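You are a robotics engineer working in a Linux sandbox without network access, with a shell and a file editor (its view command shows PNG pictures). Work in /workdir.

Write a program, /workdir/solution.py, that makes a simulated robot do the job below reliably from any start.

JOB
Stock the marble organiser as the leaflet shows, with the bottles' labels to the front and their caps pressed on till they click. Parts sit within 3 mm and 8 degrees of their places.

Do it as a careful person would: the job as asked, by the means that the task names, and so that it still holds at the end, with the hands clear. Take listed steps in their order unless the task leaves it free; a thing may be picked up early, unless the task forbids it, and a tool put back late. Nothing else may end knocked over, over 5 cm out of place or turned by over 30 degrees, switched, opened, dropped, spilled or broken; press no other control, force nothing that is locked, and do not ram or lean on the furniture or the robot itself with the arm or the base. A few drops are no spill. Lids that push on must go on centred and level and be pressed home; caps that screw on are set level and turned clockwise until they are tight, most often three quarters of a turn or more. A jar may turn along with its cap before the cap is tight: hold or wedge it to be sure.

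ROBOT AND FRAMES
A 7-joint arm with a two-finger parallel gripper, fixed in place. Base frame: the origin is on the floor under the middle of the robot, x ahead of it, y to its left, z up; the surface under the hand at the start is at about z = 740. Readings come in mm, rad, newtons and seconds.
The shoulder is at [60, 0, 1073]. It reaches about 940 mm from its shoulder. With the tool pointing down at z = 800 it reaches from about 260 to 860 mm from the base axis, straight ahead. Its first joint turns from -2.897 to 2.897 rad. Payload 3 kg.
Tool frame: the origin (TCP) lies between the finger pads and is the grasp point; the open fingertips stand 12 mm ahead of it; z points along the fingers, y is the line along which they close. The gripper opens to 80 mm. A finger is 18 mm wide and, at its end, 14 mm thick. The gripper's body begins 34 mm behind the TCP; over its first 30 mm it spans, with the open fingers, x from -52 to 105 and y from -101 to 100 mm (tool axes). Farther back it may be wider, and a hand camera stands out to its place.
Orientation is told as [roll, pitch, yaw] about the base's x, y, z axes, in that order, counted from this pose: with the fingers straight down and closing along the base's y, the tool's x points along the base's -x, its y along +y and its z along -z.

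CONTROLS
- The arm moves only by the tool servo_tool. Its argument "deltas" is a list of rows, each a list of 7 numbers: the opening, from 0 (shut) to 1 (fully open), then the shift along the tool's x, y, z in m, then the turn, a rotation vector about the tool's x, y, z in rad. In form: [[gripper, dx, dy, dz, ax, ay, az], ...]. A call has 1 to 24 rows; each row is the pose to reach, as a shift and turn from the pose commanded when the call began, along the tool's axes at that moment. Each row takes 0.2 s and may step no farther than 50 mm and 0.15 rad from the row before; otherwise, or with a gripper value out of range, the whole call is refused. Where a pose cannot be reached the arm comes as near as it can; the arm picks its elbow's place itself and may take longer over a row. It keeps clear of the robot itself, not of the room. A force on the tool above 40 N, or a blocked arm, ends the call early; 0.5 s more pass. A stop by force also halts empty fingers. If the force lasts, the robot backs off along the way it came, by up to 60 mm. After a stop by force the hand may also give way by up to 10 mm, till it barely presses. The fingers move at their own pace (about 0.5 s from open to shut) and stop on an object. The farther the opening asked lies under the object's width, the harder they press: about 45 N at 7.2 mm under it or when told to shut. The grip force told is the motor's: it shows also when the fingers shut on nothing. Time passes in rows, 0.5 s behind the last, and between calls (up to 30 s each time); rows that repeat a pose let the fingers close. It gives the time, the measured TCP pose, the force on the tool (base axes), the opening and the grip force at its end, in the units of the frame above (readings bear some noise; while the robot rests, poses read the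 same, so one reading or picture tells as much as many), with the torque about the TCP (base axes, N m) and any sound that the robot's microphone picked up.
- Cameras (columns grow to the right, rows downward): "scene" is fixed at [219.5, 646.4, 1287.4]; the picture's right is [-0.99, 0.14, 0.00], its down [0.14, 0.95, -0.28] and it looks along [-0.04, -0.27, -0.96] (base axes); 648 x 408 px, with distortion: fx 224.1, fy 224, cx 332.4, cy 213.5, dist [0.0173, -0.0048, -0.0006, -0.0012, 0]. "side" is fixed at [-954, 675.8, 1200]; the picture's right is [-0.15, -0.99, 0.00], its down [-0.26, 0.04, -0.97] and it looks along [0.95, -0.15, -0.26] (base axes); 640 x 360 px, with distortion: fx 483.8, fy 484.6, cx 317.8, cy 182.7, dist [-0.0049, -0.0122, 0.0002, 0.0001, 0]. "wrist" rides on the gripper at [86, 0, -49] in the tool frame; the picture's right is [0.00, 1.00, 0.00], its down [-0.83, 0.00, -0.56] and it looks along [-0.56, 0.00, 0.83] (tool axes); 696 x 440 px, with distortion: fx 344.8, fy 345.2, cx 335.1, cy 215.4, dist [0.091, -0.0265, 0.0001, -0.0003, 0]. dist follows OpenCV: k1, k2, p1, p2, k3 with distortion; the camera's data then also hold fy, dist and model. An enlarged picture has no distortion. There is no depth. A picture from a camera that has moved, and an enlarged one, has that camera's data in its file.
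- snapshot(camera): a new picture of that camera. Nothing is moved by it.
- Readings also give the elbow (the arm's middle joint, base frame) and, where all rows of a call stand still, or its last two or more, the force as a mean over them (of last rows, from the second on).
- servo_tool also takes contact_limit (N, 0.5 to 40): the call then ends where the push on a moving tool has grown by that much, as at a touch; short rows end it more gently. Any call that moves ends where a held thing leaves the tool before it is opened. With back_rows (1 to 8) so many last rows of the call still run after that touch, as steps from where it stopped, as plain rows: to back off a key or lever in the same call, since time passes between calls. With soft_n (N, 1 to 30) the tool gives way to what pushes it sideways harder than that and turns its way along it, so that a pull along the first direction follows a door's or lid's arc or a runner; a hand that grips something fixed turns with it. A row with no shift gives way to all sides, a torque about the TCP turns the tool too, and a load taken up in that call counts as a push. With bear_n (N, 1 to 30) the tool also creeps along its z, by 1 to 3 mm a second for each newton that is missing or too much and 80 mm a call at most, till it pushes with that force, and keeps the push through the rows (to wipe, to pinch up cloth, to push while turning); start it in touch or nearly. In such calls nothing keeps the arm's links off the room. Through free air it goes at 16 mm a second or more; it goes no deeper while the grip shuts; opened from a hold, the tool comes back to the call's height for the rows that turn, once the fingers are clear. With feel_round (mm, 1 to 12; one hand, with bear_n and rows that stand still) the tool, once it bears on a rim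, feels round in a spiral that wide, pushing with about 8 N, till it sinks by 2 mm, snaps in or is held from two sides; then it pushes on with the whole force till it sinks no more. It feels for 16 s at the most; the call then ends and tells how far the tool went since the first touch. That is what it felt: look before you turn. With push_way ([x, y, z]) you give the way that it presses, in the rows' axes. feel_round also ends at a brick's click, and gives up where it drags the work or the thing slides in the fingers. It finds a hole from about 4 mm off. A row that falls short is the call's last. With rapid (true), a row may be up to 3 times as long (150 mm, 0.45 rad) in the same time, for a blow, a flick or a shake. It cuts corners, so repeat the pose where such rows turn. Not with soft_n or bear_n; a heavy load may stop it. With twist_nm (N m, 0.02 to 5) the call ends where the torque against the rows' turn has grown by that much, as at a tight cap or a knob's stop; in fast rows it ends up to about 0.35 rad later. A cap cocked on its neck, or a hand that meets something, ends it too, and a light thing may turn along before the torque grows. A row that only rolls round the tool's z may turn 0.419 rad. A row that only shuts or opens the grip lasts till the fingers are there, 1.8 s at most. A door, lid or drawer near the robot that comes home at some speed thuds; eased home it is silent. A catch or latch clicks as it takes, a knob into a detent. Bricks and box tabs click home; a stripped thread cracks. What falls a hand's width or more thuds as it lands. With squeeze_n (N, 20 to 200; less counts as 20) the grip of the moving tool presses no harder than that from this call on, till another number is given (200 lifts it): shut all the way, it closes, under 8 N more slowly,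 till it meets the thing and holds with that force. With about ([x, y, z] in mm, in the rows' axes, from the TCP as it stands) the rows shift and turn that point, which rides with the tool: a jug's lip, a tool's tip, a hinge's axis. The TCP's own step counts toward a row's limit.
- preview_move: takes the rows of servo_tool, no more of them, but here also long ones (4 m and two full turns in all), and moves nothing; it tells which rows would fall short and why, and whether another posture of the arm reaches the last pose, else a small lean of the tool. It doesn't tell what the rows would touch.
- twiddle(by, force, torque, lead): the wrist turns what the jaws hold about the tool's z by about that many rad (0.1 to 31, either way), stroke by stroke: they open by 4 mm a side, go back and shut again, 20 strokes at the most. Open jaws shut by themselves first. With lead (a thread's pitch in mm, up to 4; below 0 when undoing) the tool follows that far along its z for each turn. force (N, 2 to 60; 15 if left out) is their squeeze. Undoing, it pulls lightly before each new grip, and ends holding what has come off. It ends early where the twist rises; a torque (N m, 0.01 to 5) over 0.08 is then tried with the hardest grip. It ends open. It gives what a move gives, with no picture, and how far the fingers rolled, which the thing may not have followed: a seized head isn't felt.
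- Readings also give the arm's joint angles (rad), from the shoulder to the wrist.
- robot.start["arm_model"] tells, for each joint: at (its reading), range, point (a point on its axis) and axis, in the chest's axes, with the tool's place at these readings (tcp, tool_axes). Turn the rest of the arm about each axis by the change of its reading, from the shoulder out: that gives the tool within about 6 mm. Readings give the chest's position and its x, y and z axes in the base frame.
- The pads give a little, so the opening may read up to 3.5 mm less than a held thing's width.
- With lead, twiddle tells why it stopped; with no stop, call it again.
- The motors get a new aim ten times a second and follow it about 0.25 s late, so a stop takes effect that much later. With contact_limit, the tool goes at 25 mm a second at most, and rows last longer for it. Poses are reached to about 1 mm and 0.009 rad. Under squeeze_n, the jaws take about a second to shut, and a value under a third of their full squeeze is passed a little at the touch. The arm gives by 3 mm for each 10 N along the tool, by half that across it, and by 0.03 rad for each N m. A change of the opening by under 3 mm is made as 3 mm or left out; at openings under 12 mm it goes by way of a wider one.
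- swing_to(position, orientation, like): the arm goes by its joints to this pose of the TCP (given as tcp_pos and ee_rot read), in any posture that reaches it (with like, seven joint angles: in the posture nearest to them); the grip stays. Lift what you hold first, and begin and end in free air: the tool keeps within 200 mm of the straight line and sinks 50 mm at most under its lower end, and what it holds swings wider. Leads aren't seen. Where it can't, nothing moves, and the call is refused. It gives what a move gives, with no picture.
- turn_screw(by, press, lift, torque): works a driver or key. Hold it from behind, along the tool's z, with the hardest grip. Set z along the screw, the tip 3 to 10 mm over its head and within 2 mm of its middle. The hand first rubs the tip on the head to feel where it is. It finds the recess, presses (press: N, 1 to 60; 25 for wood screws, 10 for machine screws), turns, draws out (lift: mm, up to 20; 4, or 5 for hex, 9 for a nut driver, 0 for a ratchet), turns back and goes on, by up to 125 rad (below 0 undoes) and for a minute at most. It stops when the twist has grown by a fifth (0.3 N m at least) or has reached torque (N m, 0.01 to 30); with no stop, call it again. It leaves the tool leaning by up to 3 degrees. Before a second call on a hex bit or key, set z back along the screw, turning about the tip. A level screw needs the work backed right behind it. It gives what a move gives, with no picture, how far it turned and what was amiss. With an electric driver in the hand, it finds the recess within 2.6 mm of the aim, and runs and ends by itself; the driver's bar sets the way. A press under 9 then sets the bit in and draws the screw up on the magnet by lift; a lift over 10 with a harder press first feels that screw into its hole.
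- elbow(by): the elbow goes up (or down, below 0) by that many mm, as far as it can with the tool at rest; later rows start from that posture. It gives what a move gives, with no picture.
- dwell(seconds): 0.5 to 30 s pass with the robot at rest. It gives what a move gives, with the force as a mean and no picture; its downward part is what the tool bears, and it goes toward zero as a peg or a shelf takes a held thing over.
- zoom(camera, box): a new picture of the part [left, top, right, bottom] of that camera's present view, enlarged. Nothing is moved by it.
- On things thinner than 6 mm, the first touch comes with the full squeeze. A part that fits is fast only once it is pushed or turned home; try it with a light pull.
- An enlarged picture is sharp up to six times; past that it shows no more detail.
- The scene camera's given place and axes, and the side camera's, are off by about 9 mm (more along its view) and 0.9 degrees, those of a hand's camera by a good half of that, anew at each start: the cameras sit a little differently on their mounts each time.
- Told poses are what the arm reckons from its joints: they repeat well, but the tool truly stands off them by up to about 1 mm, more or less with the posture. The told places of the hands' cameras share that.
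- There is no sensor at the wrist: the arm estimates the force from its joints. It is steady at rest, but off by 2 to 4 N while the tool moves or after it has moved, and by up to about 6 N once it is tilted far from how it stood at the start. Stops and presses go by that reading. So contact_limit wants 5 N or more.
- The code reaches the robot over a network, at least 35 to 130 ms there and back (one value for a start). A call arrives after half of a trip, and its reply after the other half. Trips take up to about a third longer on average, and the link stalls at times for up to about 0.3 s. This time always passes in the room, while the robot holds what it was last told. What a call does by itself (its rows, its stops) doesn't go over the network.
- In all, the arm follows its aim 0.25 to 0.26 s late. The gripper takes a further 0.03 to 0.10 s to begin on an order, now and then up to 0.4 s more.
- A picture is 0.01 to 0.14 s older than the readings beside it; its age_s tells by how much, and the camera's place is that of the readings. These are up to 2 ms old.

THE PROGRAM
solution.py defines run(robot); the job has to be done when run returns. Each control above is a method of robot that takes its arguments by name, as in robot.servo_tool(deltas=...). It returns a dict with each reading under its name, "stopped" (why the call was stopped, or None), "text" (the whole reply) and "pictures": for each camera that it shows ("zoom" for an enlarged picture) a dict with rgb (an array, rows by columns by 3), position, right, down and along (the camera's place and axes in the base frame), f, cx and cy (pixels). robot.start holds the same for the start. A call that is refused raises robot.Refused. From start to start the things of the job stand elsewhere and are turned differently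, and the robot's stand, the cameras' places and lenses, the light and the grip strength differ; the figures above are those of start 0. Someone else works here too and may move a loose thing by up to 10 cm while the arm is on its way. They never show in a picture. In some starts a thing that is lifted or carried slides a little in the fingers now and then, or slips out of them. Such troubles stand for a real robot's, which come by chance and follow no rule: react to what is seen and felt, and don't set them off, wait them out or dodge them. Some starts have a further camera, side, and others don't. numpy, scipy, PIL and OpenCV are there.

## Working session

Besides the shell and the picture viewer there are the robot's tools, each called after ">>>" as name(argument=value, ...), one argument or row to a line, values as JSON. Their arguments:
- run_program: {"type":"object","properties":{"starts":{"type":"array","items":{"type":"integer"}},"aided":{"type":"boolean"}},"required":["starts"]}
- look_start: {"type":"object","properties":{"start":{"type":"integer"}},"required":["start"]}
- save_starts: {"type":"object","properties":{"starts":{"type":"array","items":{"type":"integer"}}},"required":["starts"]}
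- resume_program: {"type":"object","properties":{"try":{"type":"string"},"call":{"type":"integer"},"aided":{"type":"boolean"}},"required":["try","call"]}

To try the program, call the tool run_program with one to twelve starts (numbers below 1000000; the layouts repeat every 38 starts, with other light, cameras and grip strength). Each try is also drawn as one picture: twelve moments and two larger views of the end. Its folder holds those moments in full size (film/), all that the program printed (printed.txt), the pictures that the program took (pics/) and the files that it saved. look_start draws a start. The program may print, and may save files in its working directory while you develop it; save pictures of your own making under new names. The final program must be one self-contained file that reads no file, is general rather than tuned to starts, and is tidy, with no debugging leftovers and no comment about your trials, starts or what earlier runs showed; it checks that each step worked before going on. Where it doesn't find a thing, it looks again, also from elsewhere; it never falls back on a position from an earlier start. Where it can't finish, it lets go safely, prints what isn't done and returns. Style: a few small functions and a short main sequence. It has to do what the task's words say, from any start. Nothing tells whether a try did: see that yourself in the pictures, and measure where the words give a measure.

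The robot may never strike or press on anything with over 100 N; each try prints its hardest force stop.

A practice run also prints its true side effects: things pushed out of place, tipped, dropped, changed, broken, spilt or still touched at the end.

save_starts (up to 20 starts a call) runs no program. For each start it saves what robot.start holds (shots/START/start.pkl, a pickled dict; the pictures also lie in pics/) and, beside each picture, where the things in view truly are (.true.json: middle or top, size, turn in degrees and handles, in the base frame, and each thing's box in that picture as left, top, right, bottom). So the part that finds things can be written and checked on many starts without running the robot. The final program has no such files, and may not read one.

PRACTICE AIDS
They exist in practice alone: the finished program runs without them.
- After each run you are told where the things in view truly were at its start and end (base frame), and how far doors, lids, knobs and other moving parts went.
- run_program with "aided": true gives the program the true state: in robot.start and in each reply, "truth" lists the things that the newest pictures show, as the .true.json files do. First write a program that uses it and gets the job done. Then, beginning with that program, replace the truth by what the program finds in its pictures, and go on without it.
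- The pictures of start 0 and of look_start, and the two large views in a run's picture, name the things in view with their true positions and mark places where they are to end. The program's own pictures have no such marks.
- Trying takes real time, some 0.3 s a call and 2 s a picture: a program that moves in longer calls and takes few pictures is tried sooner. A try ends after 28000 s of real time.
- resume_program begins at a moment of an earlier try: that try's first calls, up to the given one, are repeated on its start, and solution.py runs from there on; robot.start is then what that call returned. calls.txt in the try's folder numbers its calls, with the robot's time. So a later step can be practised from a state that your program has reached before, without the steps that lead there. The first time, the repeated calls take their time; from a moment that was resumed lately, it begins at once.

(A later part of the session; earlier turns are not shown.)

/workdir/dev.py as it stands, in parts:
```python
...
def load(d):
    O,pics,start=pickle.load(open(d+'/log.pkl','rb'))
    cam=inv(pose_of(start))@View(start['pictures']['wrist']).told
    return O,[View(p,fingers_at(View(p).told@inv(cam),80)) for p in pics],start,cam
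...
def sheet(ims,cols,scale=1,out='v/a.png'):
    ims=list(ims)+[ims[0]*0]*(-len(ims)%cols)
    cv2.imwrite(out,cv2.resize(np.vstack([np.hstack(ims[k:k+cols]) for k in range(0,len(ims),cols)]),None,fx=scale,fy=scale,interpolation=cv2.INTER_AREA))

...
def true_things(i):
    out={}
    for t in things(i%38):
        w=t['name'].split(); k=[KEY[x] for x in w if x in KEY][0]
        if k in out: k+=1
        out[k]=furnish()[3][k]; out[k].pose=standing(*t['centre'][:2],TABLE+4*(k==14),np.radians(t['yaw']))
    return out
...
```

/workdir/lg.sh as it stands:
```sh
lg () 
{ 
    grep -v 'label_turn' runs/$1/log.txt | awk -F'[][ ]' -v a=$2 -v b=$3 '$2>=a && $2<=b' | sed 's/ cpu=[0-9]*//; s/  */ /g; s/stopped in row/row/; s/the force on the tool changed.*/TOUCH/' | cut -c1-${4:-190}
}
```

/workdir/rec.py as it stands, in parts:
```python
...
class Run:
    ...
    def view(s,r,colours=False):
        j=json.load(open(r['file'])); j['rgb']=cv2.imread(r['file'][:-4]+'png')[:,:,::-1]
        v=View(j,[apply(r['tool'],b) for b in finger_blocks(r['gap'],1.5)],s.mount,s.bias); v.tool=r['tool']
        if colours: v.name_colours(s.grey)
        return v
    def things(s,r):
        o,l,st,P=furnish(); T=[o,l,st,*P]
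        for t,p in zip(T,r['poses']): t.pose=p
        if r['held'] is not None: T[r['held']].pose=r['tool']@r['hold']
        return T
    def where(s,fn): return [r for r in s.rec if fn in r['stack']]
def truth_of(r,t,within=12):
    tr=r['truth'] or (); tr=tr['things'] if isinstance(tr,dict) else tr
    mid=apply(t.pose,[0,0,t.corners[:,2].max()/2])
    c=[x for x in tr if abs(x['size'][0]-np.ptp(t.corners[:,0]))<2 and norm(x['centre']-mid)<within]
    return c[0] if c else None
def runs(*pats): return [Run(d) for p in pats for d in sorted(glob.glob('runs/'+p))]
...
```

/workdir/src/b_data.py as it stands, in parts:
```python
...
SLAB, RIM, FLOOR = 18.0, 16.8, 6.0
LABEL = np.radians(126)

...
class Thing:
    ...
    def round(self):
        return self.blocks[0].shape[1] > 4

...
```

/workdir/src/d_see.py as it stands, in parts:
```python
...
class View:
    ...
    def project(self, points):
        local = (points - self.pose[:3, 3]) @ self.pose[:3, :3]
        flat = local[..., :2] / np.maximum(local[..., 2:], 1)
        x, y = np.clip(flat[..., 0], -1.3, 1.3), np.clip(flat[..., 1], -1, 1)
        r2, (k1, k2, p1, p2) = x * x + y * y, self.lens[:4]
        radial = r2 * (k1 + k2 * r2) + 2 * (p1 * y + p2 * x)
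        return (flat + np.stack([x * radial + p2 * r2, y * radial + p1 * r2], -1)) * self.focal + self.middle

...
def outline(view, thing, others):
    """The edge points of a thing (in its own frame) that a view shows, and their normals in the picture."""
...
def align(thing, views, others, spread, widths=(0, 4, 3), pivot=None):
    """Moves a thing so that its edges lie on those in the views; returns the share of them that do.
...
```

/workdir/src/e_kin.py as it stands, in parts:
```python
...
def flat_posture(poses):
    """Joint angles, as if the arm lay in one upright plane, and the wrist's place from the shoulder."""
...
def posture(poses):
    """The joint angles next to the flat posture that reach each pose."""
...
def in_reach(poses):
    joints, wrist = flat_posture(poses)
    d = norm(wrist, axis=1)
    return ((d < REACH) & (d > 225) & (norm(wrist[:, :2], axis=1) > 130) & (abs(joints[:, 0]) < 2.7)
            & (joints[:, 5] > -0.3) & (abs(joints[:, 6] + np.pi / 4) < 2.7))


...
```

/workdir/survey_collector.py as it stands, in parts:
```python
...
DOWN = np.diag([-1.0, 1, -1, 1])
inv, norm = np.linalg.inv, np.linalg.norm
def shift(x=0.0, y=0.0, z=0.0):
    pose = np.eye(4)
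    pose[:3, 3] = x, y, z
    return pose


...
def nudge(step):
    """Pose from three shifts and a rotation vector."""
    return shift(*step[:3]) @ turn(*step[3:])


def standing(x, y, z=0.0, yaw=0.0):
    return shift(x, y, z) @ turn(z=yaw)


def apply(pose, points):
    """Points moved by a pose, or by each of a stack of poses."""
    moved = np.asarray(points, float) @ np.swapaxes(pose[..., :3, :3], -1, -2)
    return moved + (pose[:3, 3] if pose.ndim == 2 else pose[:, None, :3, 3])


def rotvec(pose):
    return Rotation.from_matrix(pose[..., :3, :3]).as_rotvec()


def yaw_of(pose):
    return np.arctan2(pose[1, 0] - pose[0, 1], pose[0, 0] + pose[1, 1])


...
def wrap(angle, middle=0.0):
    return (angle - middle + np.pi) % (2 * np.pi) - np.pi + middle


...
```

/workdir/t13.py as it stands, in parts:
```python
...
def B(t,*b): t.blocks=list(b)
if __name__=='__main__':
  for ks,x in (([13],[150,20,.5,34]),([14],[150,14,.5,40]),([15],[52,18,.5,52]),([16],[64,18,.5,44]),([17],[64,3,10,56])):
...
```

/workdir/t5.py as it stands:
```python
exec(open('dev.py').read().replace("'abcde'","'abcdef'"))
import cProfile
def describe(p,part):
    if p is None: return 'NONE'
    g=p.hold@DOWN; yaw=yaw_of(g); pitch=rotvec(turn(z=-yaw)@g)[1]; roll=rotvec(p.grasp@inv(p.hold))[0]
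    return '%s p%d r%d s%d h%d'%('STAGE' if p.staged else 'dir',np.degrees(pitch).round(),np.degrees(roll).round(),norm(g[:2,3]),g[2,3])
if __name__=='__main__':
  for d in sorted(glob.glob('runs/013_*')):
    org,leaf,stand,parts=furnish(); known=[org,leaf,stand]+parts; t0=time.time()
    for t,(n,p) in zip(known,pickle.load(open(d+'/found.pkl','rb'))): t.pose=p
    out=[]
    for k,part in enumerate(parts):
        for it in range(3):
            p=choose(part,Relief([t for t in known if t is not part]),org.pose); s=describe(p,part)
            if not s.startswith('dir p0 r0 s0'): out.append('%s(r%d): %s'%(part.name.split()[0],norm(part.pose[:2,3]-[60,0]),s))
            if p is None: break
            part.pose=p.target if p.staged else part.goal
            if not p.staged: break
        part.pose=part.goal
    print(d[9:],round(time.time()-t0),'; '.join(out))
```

```bash
cd /workdir; . lg.sh; lg 017_start15 305 332 200; echo; lg 017_start14 126 142 200
```

```text
[305 t=496] servo 13 {'contact_limit': 7} [648.3 261.7 774.2] [ -0.1 -0.2 -25.3] F [-0.2 0.5 0.3] gap 31.4 0.1 
[306 t=496] snapshot wrist
[306 t=496] align#70 comb n=2 s=0.89 d=[ 1.2 0. -1. ] rv[ 0. 0. -0.1] -> [649.5 260.9 739. ] rv[ 0. 0. -25.3]
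[307 t=498] servo 1 {'squeeze_n': 20} [648.2 261.6 774.3] [ -0.1 -0.2 -25.3] F [-0.3 0.4 0.4] gap 13.7 19.1 
[308 t=498] snapshot wrist
[308 t=498] TRUE in hand comb carton off [ 0.9 0.7 -0.7] tilt 0 yaw -25.0 exp [649.5 260.9 739. ] rv[ -0.2 -0.1 -25.3]
[309 t=500] servo 5 [647.8 261.2 834. ] [ -0.2 -0.1 -25.3] F [-0.5 -0.5 -0.4] gap 13.7 18.6 
[309 t=500] SET_DOWN comb
[310 t=501] servo 1 [647.8 261.2 860.6] [ -0.2 -0.1 -25.3] F [-0.4 0.3 0.2] gap 13.7 18.7 
[311 t=505] swing 0 [552.5 74. 860.5] [-3.8 0.1 89.9] F [ 0.7 0.4 -1.2] gap 13.7 18.8 
[312 t=506] servo 2 [552.7 74.3 828.4] [-3.8 0.1 89.8] F [-0.7 0.3 1.1] gap 13.7 19.2 
[313 t=506] snapshot wrist
[313 t=506] TRUE in hand comb carton off [ 0.7 0.7 -0.6] tilt 4 yaw 90.0 exp [555. 75.6 793.2] rv[-3.1 -2.9 89.8]
[313 t=506] align#71 comb n=1 s=0.78 d=[ 0.4 -0.2 0.2] rv[ 0. -0.5 -0. ] -> [555.2 75.6 793.1] rv[-2.7 -3.3 89.8]
[313 t=506] align#72 organiser n=1 s=0.69 d=[ 0.7 -0. 0.9] rv[0. 0. 0.] -> [580.4 -1. 740.9] rv[ -0. -0. -90.1]
[313 t=506] SINK
[314 t=507] servo 2 [550.5 73.9 813.5] [-3.7 0.1 89.8] F [ 0.9 1. -0.5] gap 13.7 18.8 
[315 t=508] servo 4 {'contact_limit': 7} [551.2 73.8 797.6] [-3.7 0.1 89.8] F [ 0. -0.1 0.7] gap 13.7 18.6 
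[316 t=511] servo 10 {'contact_limit': 6} [552.4 75.4 789. ] [-3.9 0.4 89.9] F [-1.2 2.8 3.4] gap 13.7 18.9 STOP row 9: TOUCH
[316 t=511] sink -> False
[317 t=512] servo 4 [552.3 73.7 804. ] [-4. -0.1 89.9] F [ 0.4 -0.3 -0.3] gap 13.7 18.7 
[318 t=514] servo 3 [552.1 73.7 828.8] [-3.9 -0.1 89.9] F [-0.5 0.4 0.7] gap 13.7 18.8 
[319 t=514] snapshot wrist
[319 t=514] TRUE in hand comb carton off [ 1.1 0. -1.1] tilt 4 yaw 90.0 exp [554.5 75.2 793.6] rv[-3. -3.1 89.9]
[319 t=514] align#73 comb n=1 s=0.49 d=[ 0. -0.3 1.9] rv[0. 4.7 0. ] -> [554.9 72.2 791.7] rv[-6.7 0.6 89.6]
[319 t=514] align#74 organiser n=1 s=0.58 d=[ 0.5 -0.1 1.1] rv[0. 0. 0.] -> [580.3 -0.8 741.1] rv[ -0. -0. -90.]
[319 t=514] SINK
[320 t=515] servo 2 [549.8 73.6 814.3] [-4. -0.1 89.9] F [-0.5 0. 2.1] gap 13.7 19.0 
[321 t=516] servo 4 {'contact_limit': 7} [551.6 74. 797.9] [-4. -0.1 89.9] F [0. 2.2 0. ] gap 13.7 18.5 
[322 t=519] servo 10 {'contact_limit': 6} [552.3 73.3 786.4] [-4. 0. 89.9] F [-0.4 0.1 3.5] gap 13.7 19.4 STOP row 10: TOUCH
[322 t=519] sink -> True
[323 t=520] servo 1 {'squeeze_n': 20} [552.3 73.3 786.4] [-4. 0. 89.8] F [-0.6 -0.3 2.6] gap 21.6 0.0 
[324 t=522] servo 6 [547.7 73.9 846.1] [-4. 0. 89.8] F [ 0. 0.2 -0.2] gap 21.6 0.2 
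[324 t=522] IN_PLACE comb
[325 t=524] servo 1 {'squeeze_n': 20} [547.7 73.9 846.1] [-4. 0. 89.8] F [-0.1 0.2 -0.1] gap 79.7 0.1 
[326 t=528] swing 0 [536.1 88.1 875.8] [ 0.2 0.1 -35.2] F [ 0.9 -1.5 1.4] gap 79.7 0.1 
[327 t=528] snapshot wrist
[328 t=530] swing 0 [536.9 63.6 875.8] [-0.1 0. 34.9] F [1.2 0.6 1.2] gap 79.7 0.1 
[329 t=530] snapshot wrist
[329 t=530] align#75 comb n=2 s=0.26 d=[-1. -0.1 0.5] rv[ 0.8 1.9 -1.5] -> [554.6 74.8 746.5] rv[-0.8 2.1 88.4]
[329 t=530] align#76 comb n=2 s=0.59 d=[-3.7 -0.5 0.1] rv[ 3.3 4.6 -0.1] -> [555.3 71. 751.3] rv[-4.1 3.1 89.6]
[329 t=530] in_place -> False
[329 t=530] choose -> staged=False grasp [-30.8 0. 41. ] rpy[0. 0. 0.] open 30 target [-76. -25.5 7.8] rv[ 0. -6.3 179.9]
[329 t=530] TAKE comb
[330 t=534] servo 1 {'squeeze_n': 20} [536.4 63.5 875.9] [-0.1 0.1 34.8] F [1.3 0. 1.5] gap 31.7 0.0 
[331 t=536] swing 0 [555.1 43.3 854. ] [-0.7 4.5 89.6] F [-1.4 0.7 0.9] gap 31.7 0.0 
[332 t=536] snapshot wrist
[332 t=536] align#77 comb n=1 s=0.53 d=[ 1.3 0. -0. ] rv[0. 0. 0.] -> [555.3 72.3 751.2] rv[-4.1 3.1 89.7]

[126 t=216] snapshot wrist
[126 t=216] align#33 cap n=2 s=0.62 d=[ 0.4 -0.6 0.9] rv[ 0. 0. -0.] -> [587.5 -64.6 740.9] rv[ -0. -0. -135.]
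[127 t=217] servo 1 {'squeeze_n': 20} [588.7 -65. 754.8] [ -0.2 0.1 -14.9] F [ 1.6 -1. 0.1] gap 21.5 18.8 
[128 t=217] snapshot wrist
[128 t=217] TRUE in hand black bottle cap off [-0.6 -0.2 0.8] tilt 0 yaw -159.0 exp [587.4 -64.7 740.9] rv[ -0.2 -0.1 -135. ]
[129 t=219] servo 5 [587.7 -64.7 814.7] [ -0.2 0.1 -14.9] F [2.2 0.7 0.1] gap 21.5 17.8 
[129 t=219] SET_DOWN cap
[130 t=221] swing 0 [ 416.6 -363.3 863.4] [ 0. -0.1 -90.5] F [ 2.9 0.1 -0.3] gap 21.5 18.5 
[131 t=221] snapshot wrist
[131 t=221] TRUE in hand black bottle cap off [-1. 0.4 1.4] tilt 0 yaw 125.0 exp [ 416.6 -362. 849.5] rv[ -0. 0.1 149.4]
[131 t=221] align#34 cap n=1 s=0.58 d=[-0.2 0.2 0.5] rv[ 0. -3.5 -0. ] -> [ 416.8 -363.1 848.9] rv[ -1.3 4.7 149.3]
[131 t=221] align#35 shampoo bottle n=1 s=0.83 d=[ 0.1 0.2 -0.1] rv[ 0. -0. -0.] -> [ 418.2 -361.9 746. ] rv[ 0.3 -0.2 -135.7]
[131 t=221] SINK
[132 t=222] servo 2 [ 417.4 -362.9 848.2] [ 0.1 0. -90.6] F [3.1 0.8 2.7] gap 21.5 18.3 
[133 t=224] servo 4 {'contact_limit': 7} [ 417.6 -363.1 832.3] [ 0.1 0.1 -90.6] F [ 1.9 -0.3 0.4] gap 21.5 17.7 
[134 t=226] servo 12 {'contact_limit': 6} [ 418.1 -363.8 826.1] [ 0.1 0.1 -90.6] F [ 2.5 1.2 -0.4] gap 21.5 18.0 STOP row 7: TOUCH
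[134 t=226] sink -> False
[135 t=227] servo 3 [ 417.5 -362.7 841.3] [ 0.1 0.1 -90.6] F [2.4 2.2 0.2] gap 21.5 18.1 
[136 t=228] servo 3 [ 417.4 -362.8 863. ] [ 0.1 0.1 -90.6] F [ 5.6 3. -1.1] gap 21.5 17.8 
[137 t=228] snapshot wrist
[137 t=228] TRUE in hand black bottle cap off [-0.5 -0.4 1. ] tilt 6 yaw 126.0 exp [ 417.4 -361.5 849.1] rv[ -0.1 -0.2 149.3]
[137 t=228] align#36 cap n=1 s=0.56 d=[-0.5 -0.2 0.1] rv[-0. 2.4 -0. ] -> [ 417.2 -361.4 849. ] rv[ 0.7 -3.4 149.3]
[137 t=228] align#37 shampoo bottle n=1 s=0.84 d=[ 0.2 0.2 -0. ] rv[ 0. -0. -0.] -> [ 418.1 -361.9 746. ] rv[ 0.3 -0.2 -135.7]
[137 t=228] SINK
[138 t=230] servo 2 [ 417.4 -363.1 848.2] [ 0.1 0. -90.6] F [3. 1.8 1. ] gap 21.5 17.5 
[139 t=231] servo 4 {'contact_limit': 7} [ 417.8 -363.2 831.6] [ 0.1 0.1 -90.6] F [1.6 2. 1.7] gap 21.5 18.0 
[140 t=233] servo 12 {'contact_limit': 6} [ 417.9 -363.5 825.4] [ 0.1 0. -90.6] F [2.1 1.5 1.2] gap 21.5 17.9 STOP row 7: TOUCH
[141 t=250] servo 3 {'bear_n': 8, 'feel_round': 4, 'push_way': [-0.0, -0.0, 1.0]} [ 417.7 -362. 818.6] [ 0.3 -0.2 -90.6] F [ 2.7 -0.2 10.8] gap 21.5 17.8 
[141 t=250] sink -> True
[142 t=252] servo 1 {'squeeze_n': 20} [ 417.8 -362.1 818.9] [ 0.3 -0.2 -90.7] F [2.8 1.3 2.1] gap 29.3 0.0 
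```

```bash
cd /workdir; cat > t18.py <<'E'
from rec import *
RS=runs('016_*','017_*'); C=pickle.load(open('recal.pkl','rb'))
for R in RS:
    line=f'{R.start:2d} '
    tt=true_things(R.start)
    for k in range(3,7):
        L=[r for r in R.rec if r['part']==k]
        def e(r,T=None):
            t=R.things(r)[k]; x=truth_of(r,t)
            return np.degrees(wrap(yaw_of(t.pose)-np.radians(x['yaw']))) if x else np.nan
        a=[r for r in L if 'take' in r['stack']][:3]; h=[r for r in L if 'sighted_target' in r['stack']][-1]
        nxt=[r for r in R.rec if r['call']>L[-1]['call']][0]; ip=L[-1]
        t=R.things(nxt)[k]; x=truth_of(ip,t)
        cam=apply(inv(R.things(a[1])[k].pose),R.view(a[1]).pose[:3,3])
        line+=f"| cam{np.degrees(np.arctan2(cam[0],-cam[1])):5.0f} "+' '.join(f'{e(r):4.0f}' for r in a+[h])+(f" end{np.degrees(wrap(np.radians(x['yaw'])-yaw_of(R.org))):3.0f} m{np.degrees(wrap(yaw_of(t.pose)-np.radians(x['yaw']))):3.0f}" if x else '')
    print(line)
E
python3 t18.py
```

```text
 1 | cam  179    0    5   -1    4 end  2 m -0| cam   59   -1   -1   -1 end  1 m  0| cam  -76    2    1    1 end -1 m  0| cam  -61    0    1    1 end -1 m -0
 2 | cam   16   -2   -1    2 end  1 m -0| cam  122    0   -7   -3 end  3 m -0| cam   62   -3   -1   -1 end  1 m  0| cam  -59   -2    1    1 end -1 m -1
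 3 | cam   31   -0   -1    0 end  2 m -0| cam  106    1   -1   -1 end  1 m  0| cam  -59   -1    1    1 end -1 m  0| cam  -59    0    1    1 end -2 m  0
 6 | cam   13   -0   -0    7 end -4 m  0| cam   59    0   -0   -1 end -0 m  0| cam   88   -0   -1   -2 end  2 m  0| cam  -46   -1    0    1 end -1 m -0
 0 | cam   15   -1    0   -1   -1 end  1 m  0| cam  -60   -1    0    0    1 end -1 m  0| cam   59   -2   -1   -2   -2 end  1 m  1| cam  -91   -2    1    1    1 end -1 m -1
10 | cam   74   -1   -1   -0   -1 end  0 m  0| cam   59   -1   -1   -3   -3 end  3 m  0| cam   75   -3   -2   -3   -3 end  3 m  0| cam  -76   -0    1    1    1 end -1 m -0
13 | cam   27   -2    0   -0    0 end  0 m -1| cam   57   -1   -1   -1   -1 end  2 m -0| cam  -63    2    2    1    1 end -1 m -0| cam  -64   -1    0    1    0 end  0 m -0
14 | cam   -1   -0   -4    1    1 end -1 m  0| cam   45    0   -1    0    0 end  0 m  0| cam   74   -1   -1   -1   -0 end  0 m  1| cam  -61   -0    1    1    1 end -1 m -0
15 | cam   28   -1   -0   -0   -0 end  0 m  0| cam  -62   -0    1    1    1 end -1 m  0| cam  -92   -0    1    1    1 end -2 m -0| cam   58   -1   -1   -1   -1 end  2 m  0
 7 | cam   13   -1   -1   -0   -0 end  1 m -1| cam   43   -1   -0   -0   -0 end  1 m -0| cam   88   -2   -1   -1   -1 end  1 m -0| cam  -62   -1    0   -2   -1 end  1 m -0
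 8 | cam  -74   -0    1    1    0 end  0 m -0| cam  121    0   -1   -3   -3 end  3 m  0| cam  105   -2   -1   -2   -2 end  2 m  0| cam   46   -0   -1   -1   -1 end  1 m -0
 9 | cam  -30    0    1    0    0 end  0 m  0| cam   75    0   -2   -0   -0 end  0 m  0| cam  -60   -0    2    0    1 end -1 m -0| cam   60   -0   -1   -1   -1 end  1 m  0
```

```bash
cd /workdir; sed -i 's/LABEL = np.radians(126)/LABEL = np.radians(124)/' src/b_data.py; cat > t19.py <<'E'
from rec import *
RS=runs('016_*','017_*'); C=pickle.load(open('recal.pkl','rb'))
# in-hand test set: first hover view after each take, with the hold worked out anew
out=[]
for R in RS:
    R.mount,org=C[R.d]
    for i,b in enumerate(R.rec):
        a=R.rec[i-1]
        if 'take' in b['stack'] and b['held'] is None and 'take' in a['stack'] and b['call']-a['call']==2:
            h=[r for r in R.rec[i+1:i+3] if 'sighted_target' in r['stack'] and r['held']==b['part']]
            if not h: continue
            T=R.things(b); t=T[b['part']]; z0=740+4*(t.name=='card')
            if t.pose[2,3]>z0+3: continue
            t.pose=standing(*t.pose[:2,3],z0,yaw_of(t.pose))
            align(t,[R.view(a),R.view(b)],T,[2,2,0.1,0,0,.03*(not t.round)],(4,3,3))
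            hold=h[0]['hold'].copy(); seen=inv(b['tool'])@t.pose
            if abs(seen[1,2])>.05: continue
            hold[[0,2],3]=seen[[0,2],3]
            out.append((R.d,h[0],hold))
pickle.dump(out,open('hand.pkl','wb')); print(len(out))
E
python3 t19.py
cat > t20.py <<'E'
from rec import *
from collections import defaultdict
RS={R.d:R for R in runs('016_*','017_*')}; C=pickle.load(open('recal.pkl','rb'))
for d,R in RS.items(): R.mount=C[d][0]
def measure(t,v,tool):
    kept,moved=replace(t),replace(t)
    s0=align(kept,[v],[],[.3,.3,.3,0,0,0],(3,),tool)
    s1=align(moved,[v],[],[4,.3,8,0,.2,0],(0,0,5,3),tool)
    return s0,s1,moved.pose
if __name__=='__main__':
  rng=np.random.default_rng(1); S=defaultdict(list)
  for d,r,hold in pickle.load(open('hand.pkl','rb')):
    R=RS[d]; v=R.view(r); T=R.things(r); t=T[r['held']]; tool=r['tool']; row=[]
    for step in ([0]*6,[rng.uniform(-2,2),0,-rng.uniform(2,7),0,0,0],[0,0,-rng.uniform(0,3),0,rng.choice([-1,1])*rng.uniform(.05,.17),0]):
        t.pose=tool@nudge(np.array(step,float))@hold
        s0,s1,p=measure(t,v,tool); e=inv(tool)@p
        row+=[s0,s1-s0,*(e-hold)[[0,2],3],np.degrees(rotvec(e@inv(hold))[1])]
    S[t.name.split()[-1] if t.labelled else t.name].append(row)
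  np.set_printoptions(precision=2,linewidth=200)
  for n,A in S.items():
    A=np.array(A); print(n,len(A))
    for k,nm in enumerate(('still','slid','tilt')):
        B=A[:,5*k:5*k+5]; print(f'   {nm} s0 {B[:,0].min():.2f}/{np.median(B[:,0]):.2f}/{B[:,0].max():.2f} gain {B[:,1].min():.2f}/{np.median(B[:,1]):.2f}/{B[:,1].max():.2f} err med',np.median(B[:,2:],0),'p90',np.percentile(abs(B[:,2:]),90,axis=0))
E
time python3 t20.py
```

```text
216
bottle 48
   still s0 0.24/0.62/0.87 gain -0.48/0.03/0.52 err med [-0.48  0.41 -1.63] p90 [ 5.97  5.09 17.21]
   slid s0 0.15/0.33/0.47 gain -0.06/0.28/0.55 err med [-0.55  0.08 -4.  ] p90 [ 4.19  8.47 12.05]
   tilt s0 0.04/0.28/0.55 gain -0.25/0.36/0.66 err med [-0.51  0.2  -2.21] p90 [ 5.82  5.17 17.22]
cap 48
   still s0 0.00/0.40/0.57 gain -0.25/0.16/0.51 err med [ 0.93 -1.51 -1.71] p90 [ 4.13  7.   12.93]
   slid s0 0.00/0.04/0.24 gain -0.09/0.36/0.62 err med [ 0.04 -2.69  3.77] p90 [ 6.77 12.77 23.14]
   tilt s0 0.00/0.13/0.40 gain -0.20/0.37/0.57 err med [ 0.03 -1.99  3.87] p90 [ 5.24 10.68 17.37]
glass 24
   still s0 0.32/0.57/0.83 gain -0.43/0.11/0.35 err med [-0.43  0.89  0.39] p90 [1.78 3.81 2.92]
   slid s0 0.13/0.30/0.53 gain 0.10/0.39/0.65 err med [-0.38  0.72  0.36] p90 [1.59 3.83 2.54]
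   tilt s0 0.03/0.11/0.31 gain 0.19/0.52/0.75 err med [-0.35  0.51  0.46] p90 [1.08 3.53 2.57]
dental kit 9
   still s0 0.24/0.50/0.71 gain -0.09/0.16/0.57 err med [-0.01  0.79 -0.04] p90 [3.96 2.42 2.15]
   slid s0 0.02/0.13/0.32 gain 0.27/0.64/0.79 err med [-0.07  0.81 -0.15] p90 [1.88 2.92 2.27]
   tilt s0 0.05/0.16/0.22 gain 0.28/0.60/0.76 err med [-0.07  0.75 -0.2 ] p90 [4.9  5.95 6.69]
comb 10
   still s0 0.05/0.44/0.81 gain 0.00/0.32/0.66 err med [-0.19  0.52  0.04] p90 [1.12 1.48 1.1 ]
   slid s0 0.02/0.11/0.50 gain 0.24/0.61/0.76 err med [-0.21  0.52 -0.28] p90 [1.36 1.18 1.11]
   tilt s0 0.02/0.13/0.44 gain 0.31/0.65/0.72 err med [-0.2   0.07 -0.39] p90 [1.12 1.52 1.12]
shower cap 11
   still s0 0.17/0.74/0.81 gain -0.02/0.07/0.65 err med [-0.21  0.71  0.76] p90 [0.64 1.38 1.23]
   slid s0 0.00/0.49/0.61 gain 0.23/0.31/0.81 err med [-0.21  0.75  0.71] p90 [0.63 1.36 1.25]
   tilt s0 0.04/0.32/0.63 gain 0.20/0.49/0.78 err med [-0.22  0.72  0.74] p90 [0.64 1.35 1.22]
sewing kit 11
   still s0 0.26/0.70/0.81 gain -0.02/0.11/0.54 err med [-0.3   0.9   0.86] p90 [0.96 1.72 1.2 ]
   slid s0 0.27/0.52/0.57 gain 0.22/0.29/0.54 err med [-0.21  0.8   0.9 ] p90 [0.87 1.56 1.31]
   tilt s0 0.19/0.36/0.63 gain 0.17/0.45/0.61 err med [-0.22  0.76  0.85] p90 [0.85 1.69 1.18]
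card 11
   still s0 0.39/0.61/0.71 gain -0.03/0.04/0.28 err med [-1.35  0.91  0.48] p90 [ 6.99  5.61 12.12]
   slid s0 0.35/0.58/0.66 gain -0.02/0.09/0.32 err med [-4.87  1.81 -5.13] p90 [15.44  9.65 18.  ]
   tilt s0 0.28/0.56/0.68 gain -0.04/0.04/0.35 err med [-1.27 -3.57  0.85] p90 [10.43 11.87 15.58]
cotton pad jar 11
   still s0 0.29/0.53/0.82 gain -0.01/0.22/0.45 err med [-0.78  2.38  1.72] p90 [2.98 7.08 8.53]
   slid s0 0.12/0.19/0.37 gain 0.42/0.58/0.72 err med [-0.74  1.46  0.94] p90 [1.29 2.67 2.02]
   tilt s0 0.01/0.22/0.43 gain 0.37/0.54/0.82 err med [-0.7   1.46  1.17] p90 [1.3  2.47 2.02]
bath salts jar 11
   still s0 0.27/0.66/0.84 gain -0.18/0.15/0.55 err med [-0.25  0.5   0.51] p90 [0.78 1.66 3.23]
   slid s0 0.04/0.30/0.45 gain 0.27/0.51/0.70 err med [0.1  0.09 0.13] p90 [0.78 0.92 3.16]
   tilt s0 0.02/0.10/0.44 gain 0.34/0.60/0.78 err med [-0.02  0.26  0.43] p90 [0.73 1.1  3.17]
bamboo lid 11
   still s0 0.19/0.59/0.70 gain -0.05/0.04/0.38 err med [ 0.06 -0.51 -0.78] p90 [0.93 0.71 1.11]
   slid s0 0.02/0.11/0.26 gain 0.30/0.53/0.68 err med [ 0.04 -0.51 -0.8 ] p90 [1.49 0.71 2.18]
   tilt s0 0.17/0.25/0.47 gain -0.08/0.38/0.48 err med [ 0.08 -0.51 -0.79] p90 [0.91 0.72 1.11]
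cork 11
   still s0 0.14/0.41/0.55 gain -0.16/0.25/0.61 err med [-0.3  -0.42 -1.27] p90 [ 9.26  5.64 28.08]
   slid s0 0.00/0.01/0.09 gain 0.24/0.74/0.82 err med [-0.46 -0.19 -1.68] p90 [12.    6.3  27.46]
   tilt s0 0.00/0.12/0.49 gain 0.26/0.45/0.78 err med [-0.45 -0.21 -1.67] p90 [11.44  5.71 33.84]
real	0m18.662s
user	0m18.102s
sys	0m0.245s
```

```bash
cd /workdir; cat > t21.py <<'E'
from t20 import *
H=pickle.load(open('hand.pkl','rb')); ims=[]
for k,n in ((3,0),(5,1),(4,5),(7,0),(8,3),(21,0),(17,0),(18,1)):
    d,r,hold=[h for h in H if h[1]['held']==k][n]
    R=RS[d]; v=R.view(r); T=R.things(r); t=T[k]; tool=r['tool']; t.pose=tool@hold
    s0,s1,p=measure(t,v,tool); S=2
    im=cv2.resize(np.uint8(v.image[:,:,::-1]**(1/2.2)*255),None,fx=S,fy=S,interpolation=cv2.INTER_CUBIC)
    for tt,c in ((t,(0,255,0)),(replace(t,pose=p),(0,0,255))):
        q,_=outline(v,tt,[])
        for a in v.project(apply(tt.pose,q)): cv2.circle(im,tuple(np.int32(((a+.5)*S-.5).round())),1,c,-1)
    ims.append(im[240:800,470:870]); print(t.name,round(s0,2),round(s1,2))
sheet(ims,4)
E
python3 t21.py
```

```text
shampoo bottle 0.55 0.59
bath gel bottle 0.43 0.61
conditioner bottle 0.24 0.75
cap 0.4 0.62
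cap 0.2 0.53
cork 0.41 0.31
card 0.62 0.65
cotton pad jar 0.82 0.81
```

View /workdir/v/a.png

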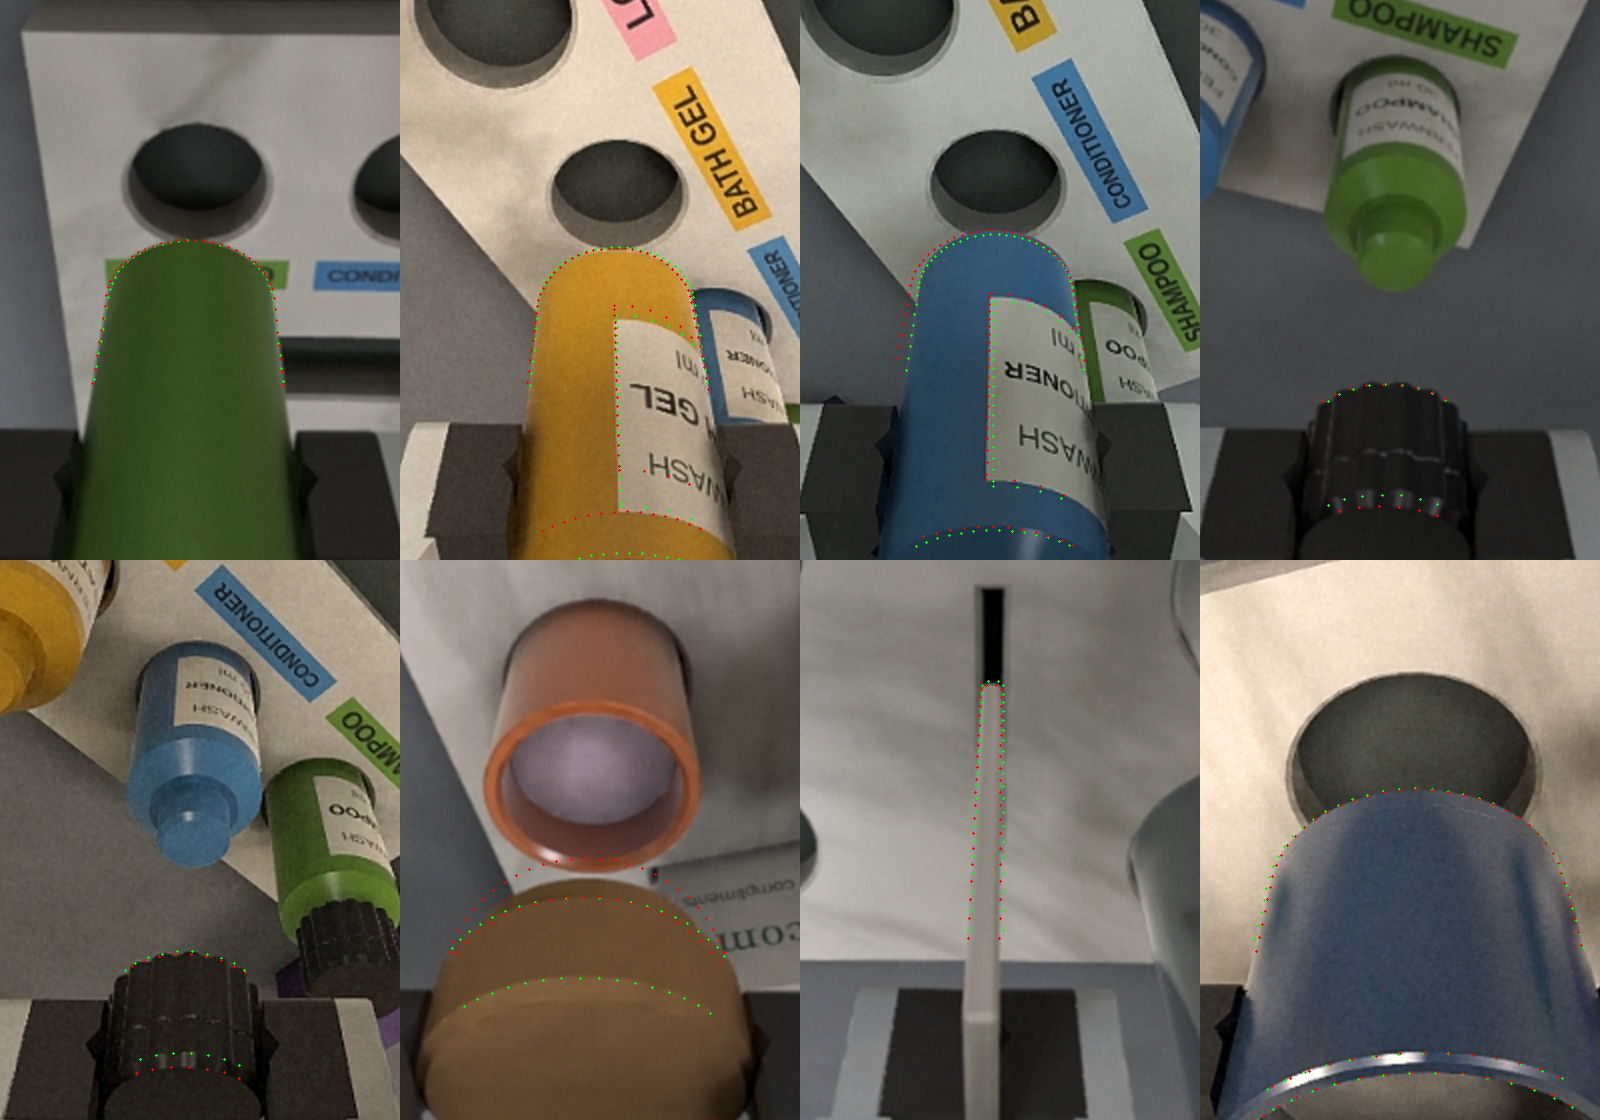

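```bash
cd /workdir; . lg.sh; lg 017_start13 260 276 170; cat > t22.py <<'E'
from rec import *
R=Run('runs/017_start14'); L=[r for r in R.rec if r['part'] in (17,18)]
ims=[]
for r in L[:3]+R.rec[:12]:
    v=R.view(r); st=R.things(R.rec[16])[2]; c=v.project(st.pose[:3,3]); d=norm(st.pose[:3,3]-v.pose[:3,3])
    if 60<c[0]<630 and 50<c[1]<390:
        h=int(345*60/d); im=np.uint8(v.image[:,:,::-1]**(1/2.2)*255); im=cv2.copyMakeBorder(im,300,300,300,300,0)
        ims.append(cv2.resize(im[int(c[1])+300-h:int(c[1])+300+h,int(c[0])+300-h:int(c[0])+300+h],(400,400),interpolation=cv2.INTER_CUBIC))
sheet(ims[:6],3)
E
python3 t22.py
```

```text
[260 t=396] snapshot wrist
[260 t=396] align#60 glass n=2 s=0.77 d=[-0.2 -0.1 -0.1] rv[ 0.4 0.1 -0. ] -> [607.2 307.1 745.9] rv[ 0.4 -0.1 -75.2]
[260 t=396] in_place -> True
[260 t=396] stock -> True
[260 t=396] STOCK glass
[260 t=396] choose -> staged=True grasp [ 0. 0. 64.] rpy[ -0. 45. -135.] open 70 target [675.7 10.6 740. ] rv[ 0. 0. 135.]
[260 t=396] TAKE glass
[261 t=398] servo 1 {'squeeze_n': 20} [603.5 285.2 894.8] [ 0. 0.2 79.8] F [-1.3 0.1 -0.4] gap 70.1 0.2 
[262 t=401] swing 0 [943.5 160.3 864.1] [ 0.2 45.1 -179.8] F [-0.1 0.9 -0.4] gap 70.1 0.0 
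[263 t=401] snapshot wrist
[263 t=401] align#61 glass n=1 s=0.71 d=[-0.2 -0.8 0. ] rv[0. 0. 0.] -> [942.9 159.3 740. ] rv[ 0. 0. -45.]
[264 t=405] servo 13 {'contact_limit': 7} [942.6 159.4 803.9] [ 0. 45.1 180. ] F [ 0.7 -0.4 0.3] gap 70.1 0.1 
[265 t=405] snapshot wrist
[265 t=405] align#62 glass n=2 s=0.73 d=[ 0. -0.2 -0.5] rv[ 0. 0. -0.] -> [942.8 159.2 739.5] rv[ 0. 0. -45.]
[266 t=406] servo 1 {'squeeze_n': 20} [942.9 159.4 804.5] [ 0.1 45.2 -180. ] F [ 0.5 0.4 -0.6] gap 53.8 19.0 
[267 t=406] snapshot wrist
[267 t=406] TRUE in hand smoked glass off [-0. -0.6 -0.8] tilt 0 yaw -116.0 exp [942.8 159.3 739.5] rv[ 0. -0.2 -45. ]
[268 t=408] servo 6 [943. 159. 863.9] [ 0. 45.1 180. ] F [ 1.1 -0.5 -1.9] gap 53.8 19.1 
[268 t=408] SET_DOWN glass
[269 t=409] servo 2 [942.3 159.7 934.8] [ 0.1 45. 180. ] F [ 0.8 -0.5 -2.3] gap 53.8 19.2 
[270 t=409] REFUSED swing_to it found no way there; nothing moved
[270 t=409] RECOVER glass
[270 t=409] SET_DOWN glass
[271 t=411] servo 2 [942.2 159.1 984.8] [ 0.1 45.1 -180. ] F [ 1.3 0.2 -1.8] gap 53.8 19.5 
[272 t=414] swing 0 [676.2 10.2 985.1] [ -0.3 45. 179.8] F [ 0.9 -1. -2.4] gap 53.8 19.8 
[273 t=416] servo 7 [676.2 10.5 850.2] [ -0.3 45.1 179.8] F [0.2 0.7 0.2] gap 53.8 19.1 
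[274 t=416] snapshot wrist
[274 t=416] TRUE in hand smoked glass off [ 0.7 -0.4 -0.5] tilt 0 yaw -116.0 exp [675.9 10.7 785.2] rv[ 0.2 -0. -45. ]
[274 t=416] align#63 glass n=1 s=0.85 d=[ 0.6 0.3 -0.3] rv[ 0. -0. -0.] -> [676.1 10.4 785.8] rv[ 0.2 0. -45. ]
[274 t=416] SINK
[275 t=417] servo 2 [676.3 10.7 841.4] [ -0.3 45. 179.9] F [ 1.2 0.5 -1.8] gap 53.8 19.6 
[275 t=417] sink -> False
[276 t=418] servo 4 [676.7 10.9 855.9] [ 0.4 44.7 -179.7] F [-1.5 -0.4 -2.9] gap 53.8 19.3 
```

View /workdir/v/a.png

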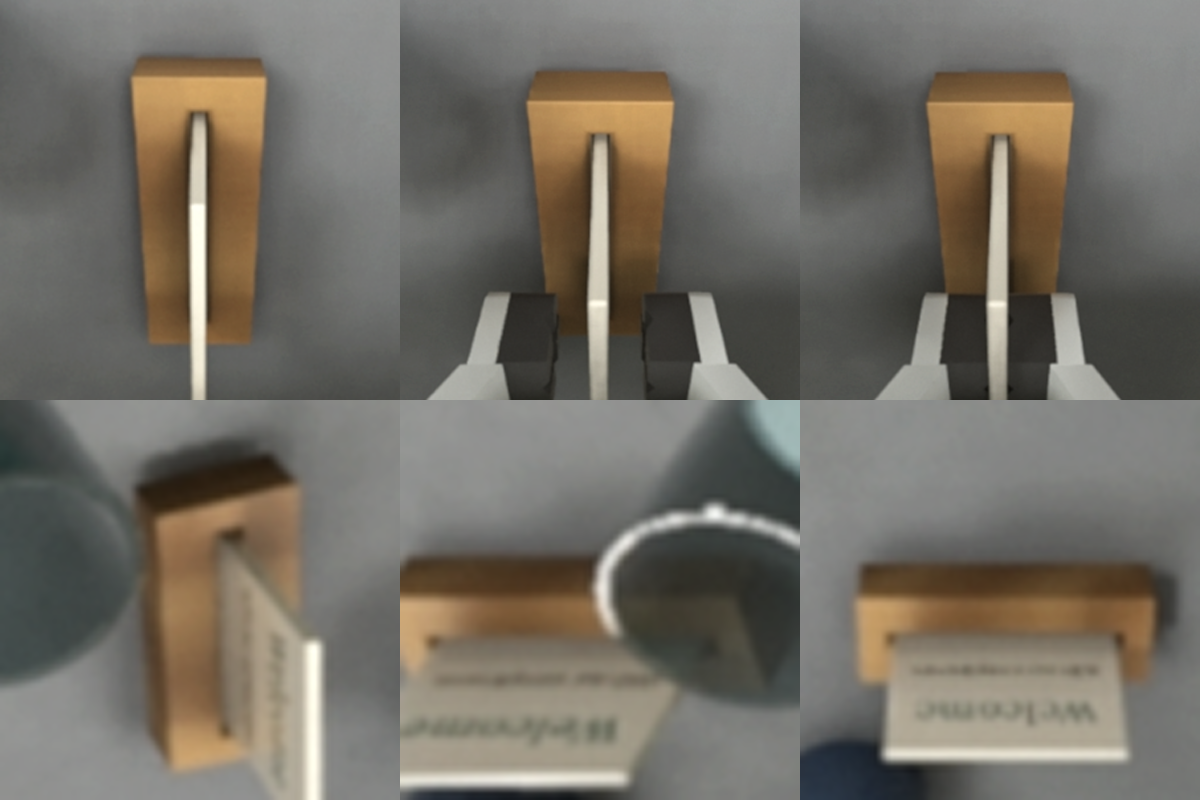

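```bash
cd /workdir; cat > t23.py <<'E'
from rec import *
st=pickle.load(open('shots/0/start.pkl','rb'))
print([j['range'] for j in st['arm_model']['joints']] if 'joints' in st['arm_model'] else st['arm_model'])
def pp(p,e):
    m=shift(*p); m[:3,:3]=Rotation.from_euler('xyz',e,degrees=True).as_matrix(); return m@DOWN
for p in ([942.6,159.4,803.9],[942.3,159.7,934.8],[676,10,935],[676,10,985],[676,10,850],[676,10,841],[676,10,804]):
    m=pp(p,[0,45,180])[None]; print(p,posture(m),flat_posture(m)[1],in_reach(m))
import json
rel=[]
for i in range(38):
    tt=true_things(i); o=[t for t in things(i)]
    rel.append(round(np.degrees(yaw_of(tt[14].pose))))
print(rel)
for R in runs('016_*','017_*'): print(R.start,round(np.degrees(wrap(yaw_of(true_things(R.start)[14].pose)-yaw_of(R.org)))),end='; ')
ims=[]
for R in runs('017_start14','017_start7'):
  for r in R.rec[:12]:
    v=R.view(r); st=R.things(R.rec[16])[17]; m=apply(st.pose,[0,0,30]); c=v.project(m); d=norm(m-v.pose[:3,3]); e=apply(inv(st.pose),v.pose[:3,3])
    if 60<c[0]<630 and 50<c[1]<390 and abs(e[1])>130:
        h=int(345*50/d); im=np.uint8(v.image[:,:,::-1]**(1/2.2)*255); im=cv2.copyMakeBorder(im,300,300,300,300,0)
        im=cv2.resize(im[int(c[1])+300-h:int(c[1])+300+h,int(c[0])+300-h:int(c[0])+300+h],(250,250),interpolation=cv2.INTER_CUBIC)
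        cv2.putText(im,f'{R.start} y={e[1]:.0f}',(5,20),0,.6,(0,0,255),2); ims.append(im)
sheet(ims[:10],5)
E
python3 t23.py; grep -n "276 t\|275 t" runs/017_start13/log.txt | head -3; grep -A3 "^275\|^ *275" runs/017_start13/calls.txt | head -5
```

```text
{'at': [0.1391, -0.22235, 0.03595, 2.56459, 0.01134, 0.79796, 0.16528], 'range': [[-2.86234, 2.86234], [-1.72788, 1.72788], [-2.86234, 2.86234], [0.10472, 3.03687], [-2.86234, 2.86234], [-0.57596, 3.12414], [-3.64774, 2.07694]], 'point': [[60.0, 0.0, 0.0], [60.0, 0.0, 0.0], [-9.0, -9.7, 308.2], [70.2, 4.4, 326.4], [398.3, 60.4, 117.8], [398.3, 60.4, 117.8], [485.2, 75.0, 10.9]], 'axis': [[0.0, 0.0, 1.0], [-0.1387, 0.9903, 0.0], [-0.2183, -0.0306, 0.9754], [-0.1732, 0.9849, -0.0079], [0.7069, 0.1187, -0.6973], [-0.1654, 0.9862, 0.0002], [0.0011, 0.0004, -1.0]], 'slides': [False, False, False, False, False, False, False], 'tcp': [485.3, 75.1, -89.1], 'tool_axes': [[-1.0, -0.001, -0.0011], [-0.001, 1.0, 0.0004], [0.0011, 0.0004, -1.0]]}
[942.6, 159.4, 803.9] [[ 0.26  1.44 -0.2   0.72 -0.1   0.23 -2.74]] [[ 677.89  129.05 -181.21]] [ True]
[942.3, 159.7, 934.8] [[ 0.29  1.09 -0.18  1.03 -0.1   0.27 -2.79]] [[676.46 134.14 -51.44]] [ True]
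[676, 10, 935] [[ 0.05  0.35 -0.03  2.4   0.03 -0.39 -3.14]] [[407.5   7.4 -53.9]] [False]
[676, 10, 985] [[ 0.08  0.22 -0.05  2.42  0.04 -0.28 -3.16]] [[407.5    7.64  -3.9 ]] [ True]
[676, 10, 850] [[ 0.04  0.59 -0.02  2.34  0.02 -0.57 -3.13]] [[ 407.51    6.84 -138.88]] [False]
[676, 10, 841] [[ 0.04  0.61 -0.02  2.33  0.02 -0.58 -3.13]] [[ 407.52    6.76 -147.88]] [False]
[676, 10, 804] [[ 0.04  0.72 -0.02  2.28  0.02 -0.64 -3.13]] [[ 407.53    6.42 -184.87]] [False]
[45, 45, 0, 45, 45, 45, 45, -45, 45, -45, 0, 0, 45, 45, -45, 0, 45, 45, 45, 0, 45, 45, 45, 45, 0, 45, 45, 0, -45, 45, 45, 45, 0, 45, 0, 0, 45, 45]
1 90; 2 90; 3 90; 6 90; 0 90; 10 90; 13 90; 14 90; 15 90; 7 90; 8 90; 9 90; 481:[275 t=417 cpu=35]     servo 2  [676.3  10.7 841.4] [ -0.3  45.  179.9] F [ 1.2  0.5 -1.8] gap 53.8 19.6  
482:[275 t=417 cpu=35]   sink -> False
483:[276 t=418 cpu=35]     servo 4  [676.7  10.9 855.9] [   0.4   44.7 -179.7] F [-1.5 -0.4 -2.9] gap 53.8 19.3  
275 418.3 s servo_tool
276 419.1 s servo_tool
277 419.1 s snapshot
278 420.3 s servo_tool
```

View /workdir/v/a.png

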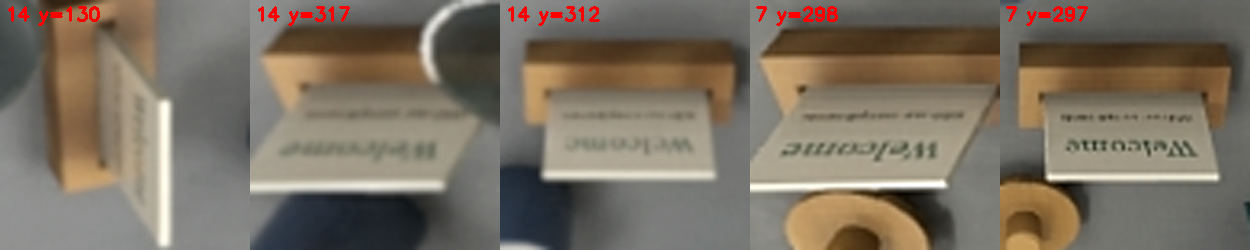

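```bash
cd /workdir; cat t6.py; cat truth.py | head -30; ls runs/017_start14/../ | head -3; python3 - <<'E'
from rec import *
ims=[]
for R in runs('017_start14','017_start7'):
  for r in [r for r in R.where('in_place') if r['part']==17]:
    v=R.view(r); ims.append(np.uint8(v.image[:,:,::-1]**(1/2.2)*255)[60:360,200:500])
sheet(ims,4)
E
```

```text
exec(open('t5.py').read().replace("__name__=='__main__'","0"))
OO=pickle.load(open('org2.pkl','rb'))
for i in map(int,sys.argv[1:] or range(38)):
    org,leaf,stand,parts=furnish(); known=[org,leaf,stand]+parts; t0=time.time()
    x,y,a=OO[i]; org.pose=standing(x,y,740,a); T=true_things(i)
    for k,t in T.items(): parts[k].pose=t.pose
    stand.pose=raised(parts[14].pose,-4)
    for f in glob.glob(f'runs/013_start{i}/found.pkl'):
        for t,(n,p) in zip(known,pickle.load(open(f,'rb'))): t.pose=p
    out=[]
    for k,part in enumerate(parts):
        for it in range(3*(part.pose is not None)):
            p=choose(part,Relief([t for t in known if t is not part]),org.pose); s=describe(p,part)
            if not s.startswith('dir') or abs(int(s.split()[1][1:]))>23 or ' r0' not in s: out.append('%s(r%d): %s'%(part.name.split()[0],norm(part.pose[:2,3]-[60,0]),s))
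            if p is None: break
            part.pose=p.target if p.staged else part.goal
            if not p.staged: break
        part.pose=part.goal
    if out: print(i,'; '.join(out),flush=True)
import json,glob,numpy as np
def things(i):
    names={}
    for f in glob.glob(f'shots/{i}/pics/*.true.json'):
        for t in json.load(open(f))['things']:
            names[(t['name'],tuple(t['centre']))]=t
    return list(names.values())
003_start5
004_start5
005_start5
```

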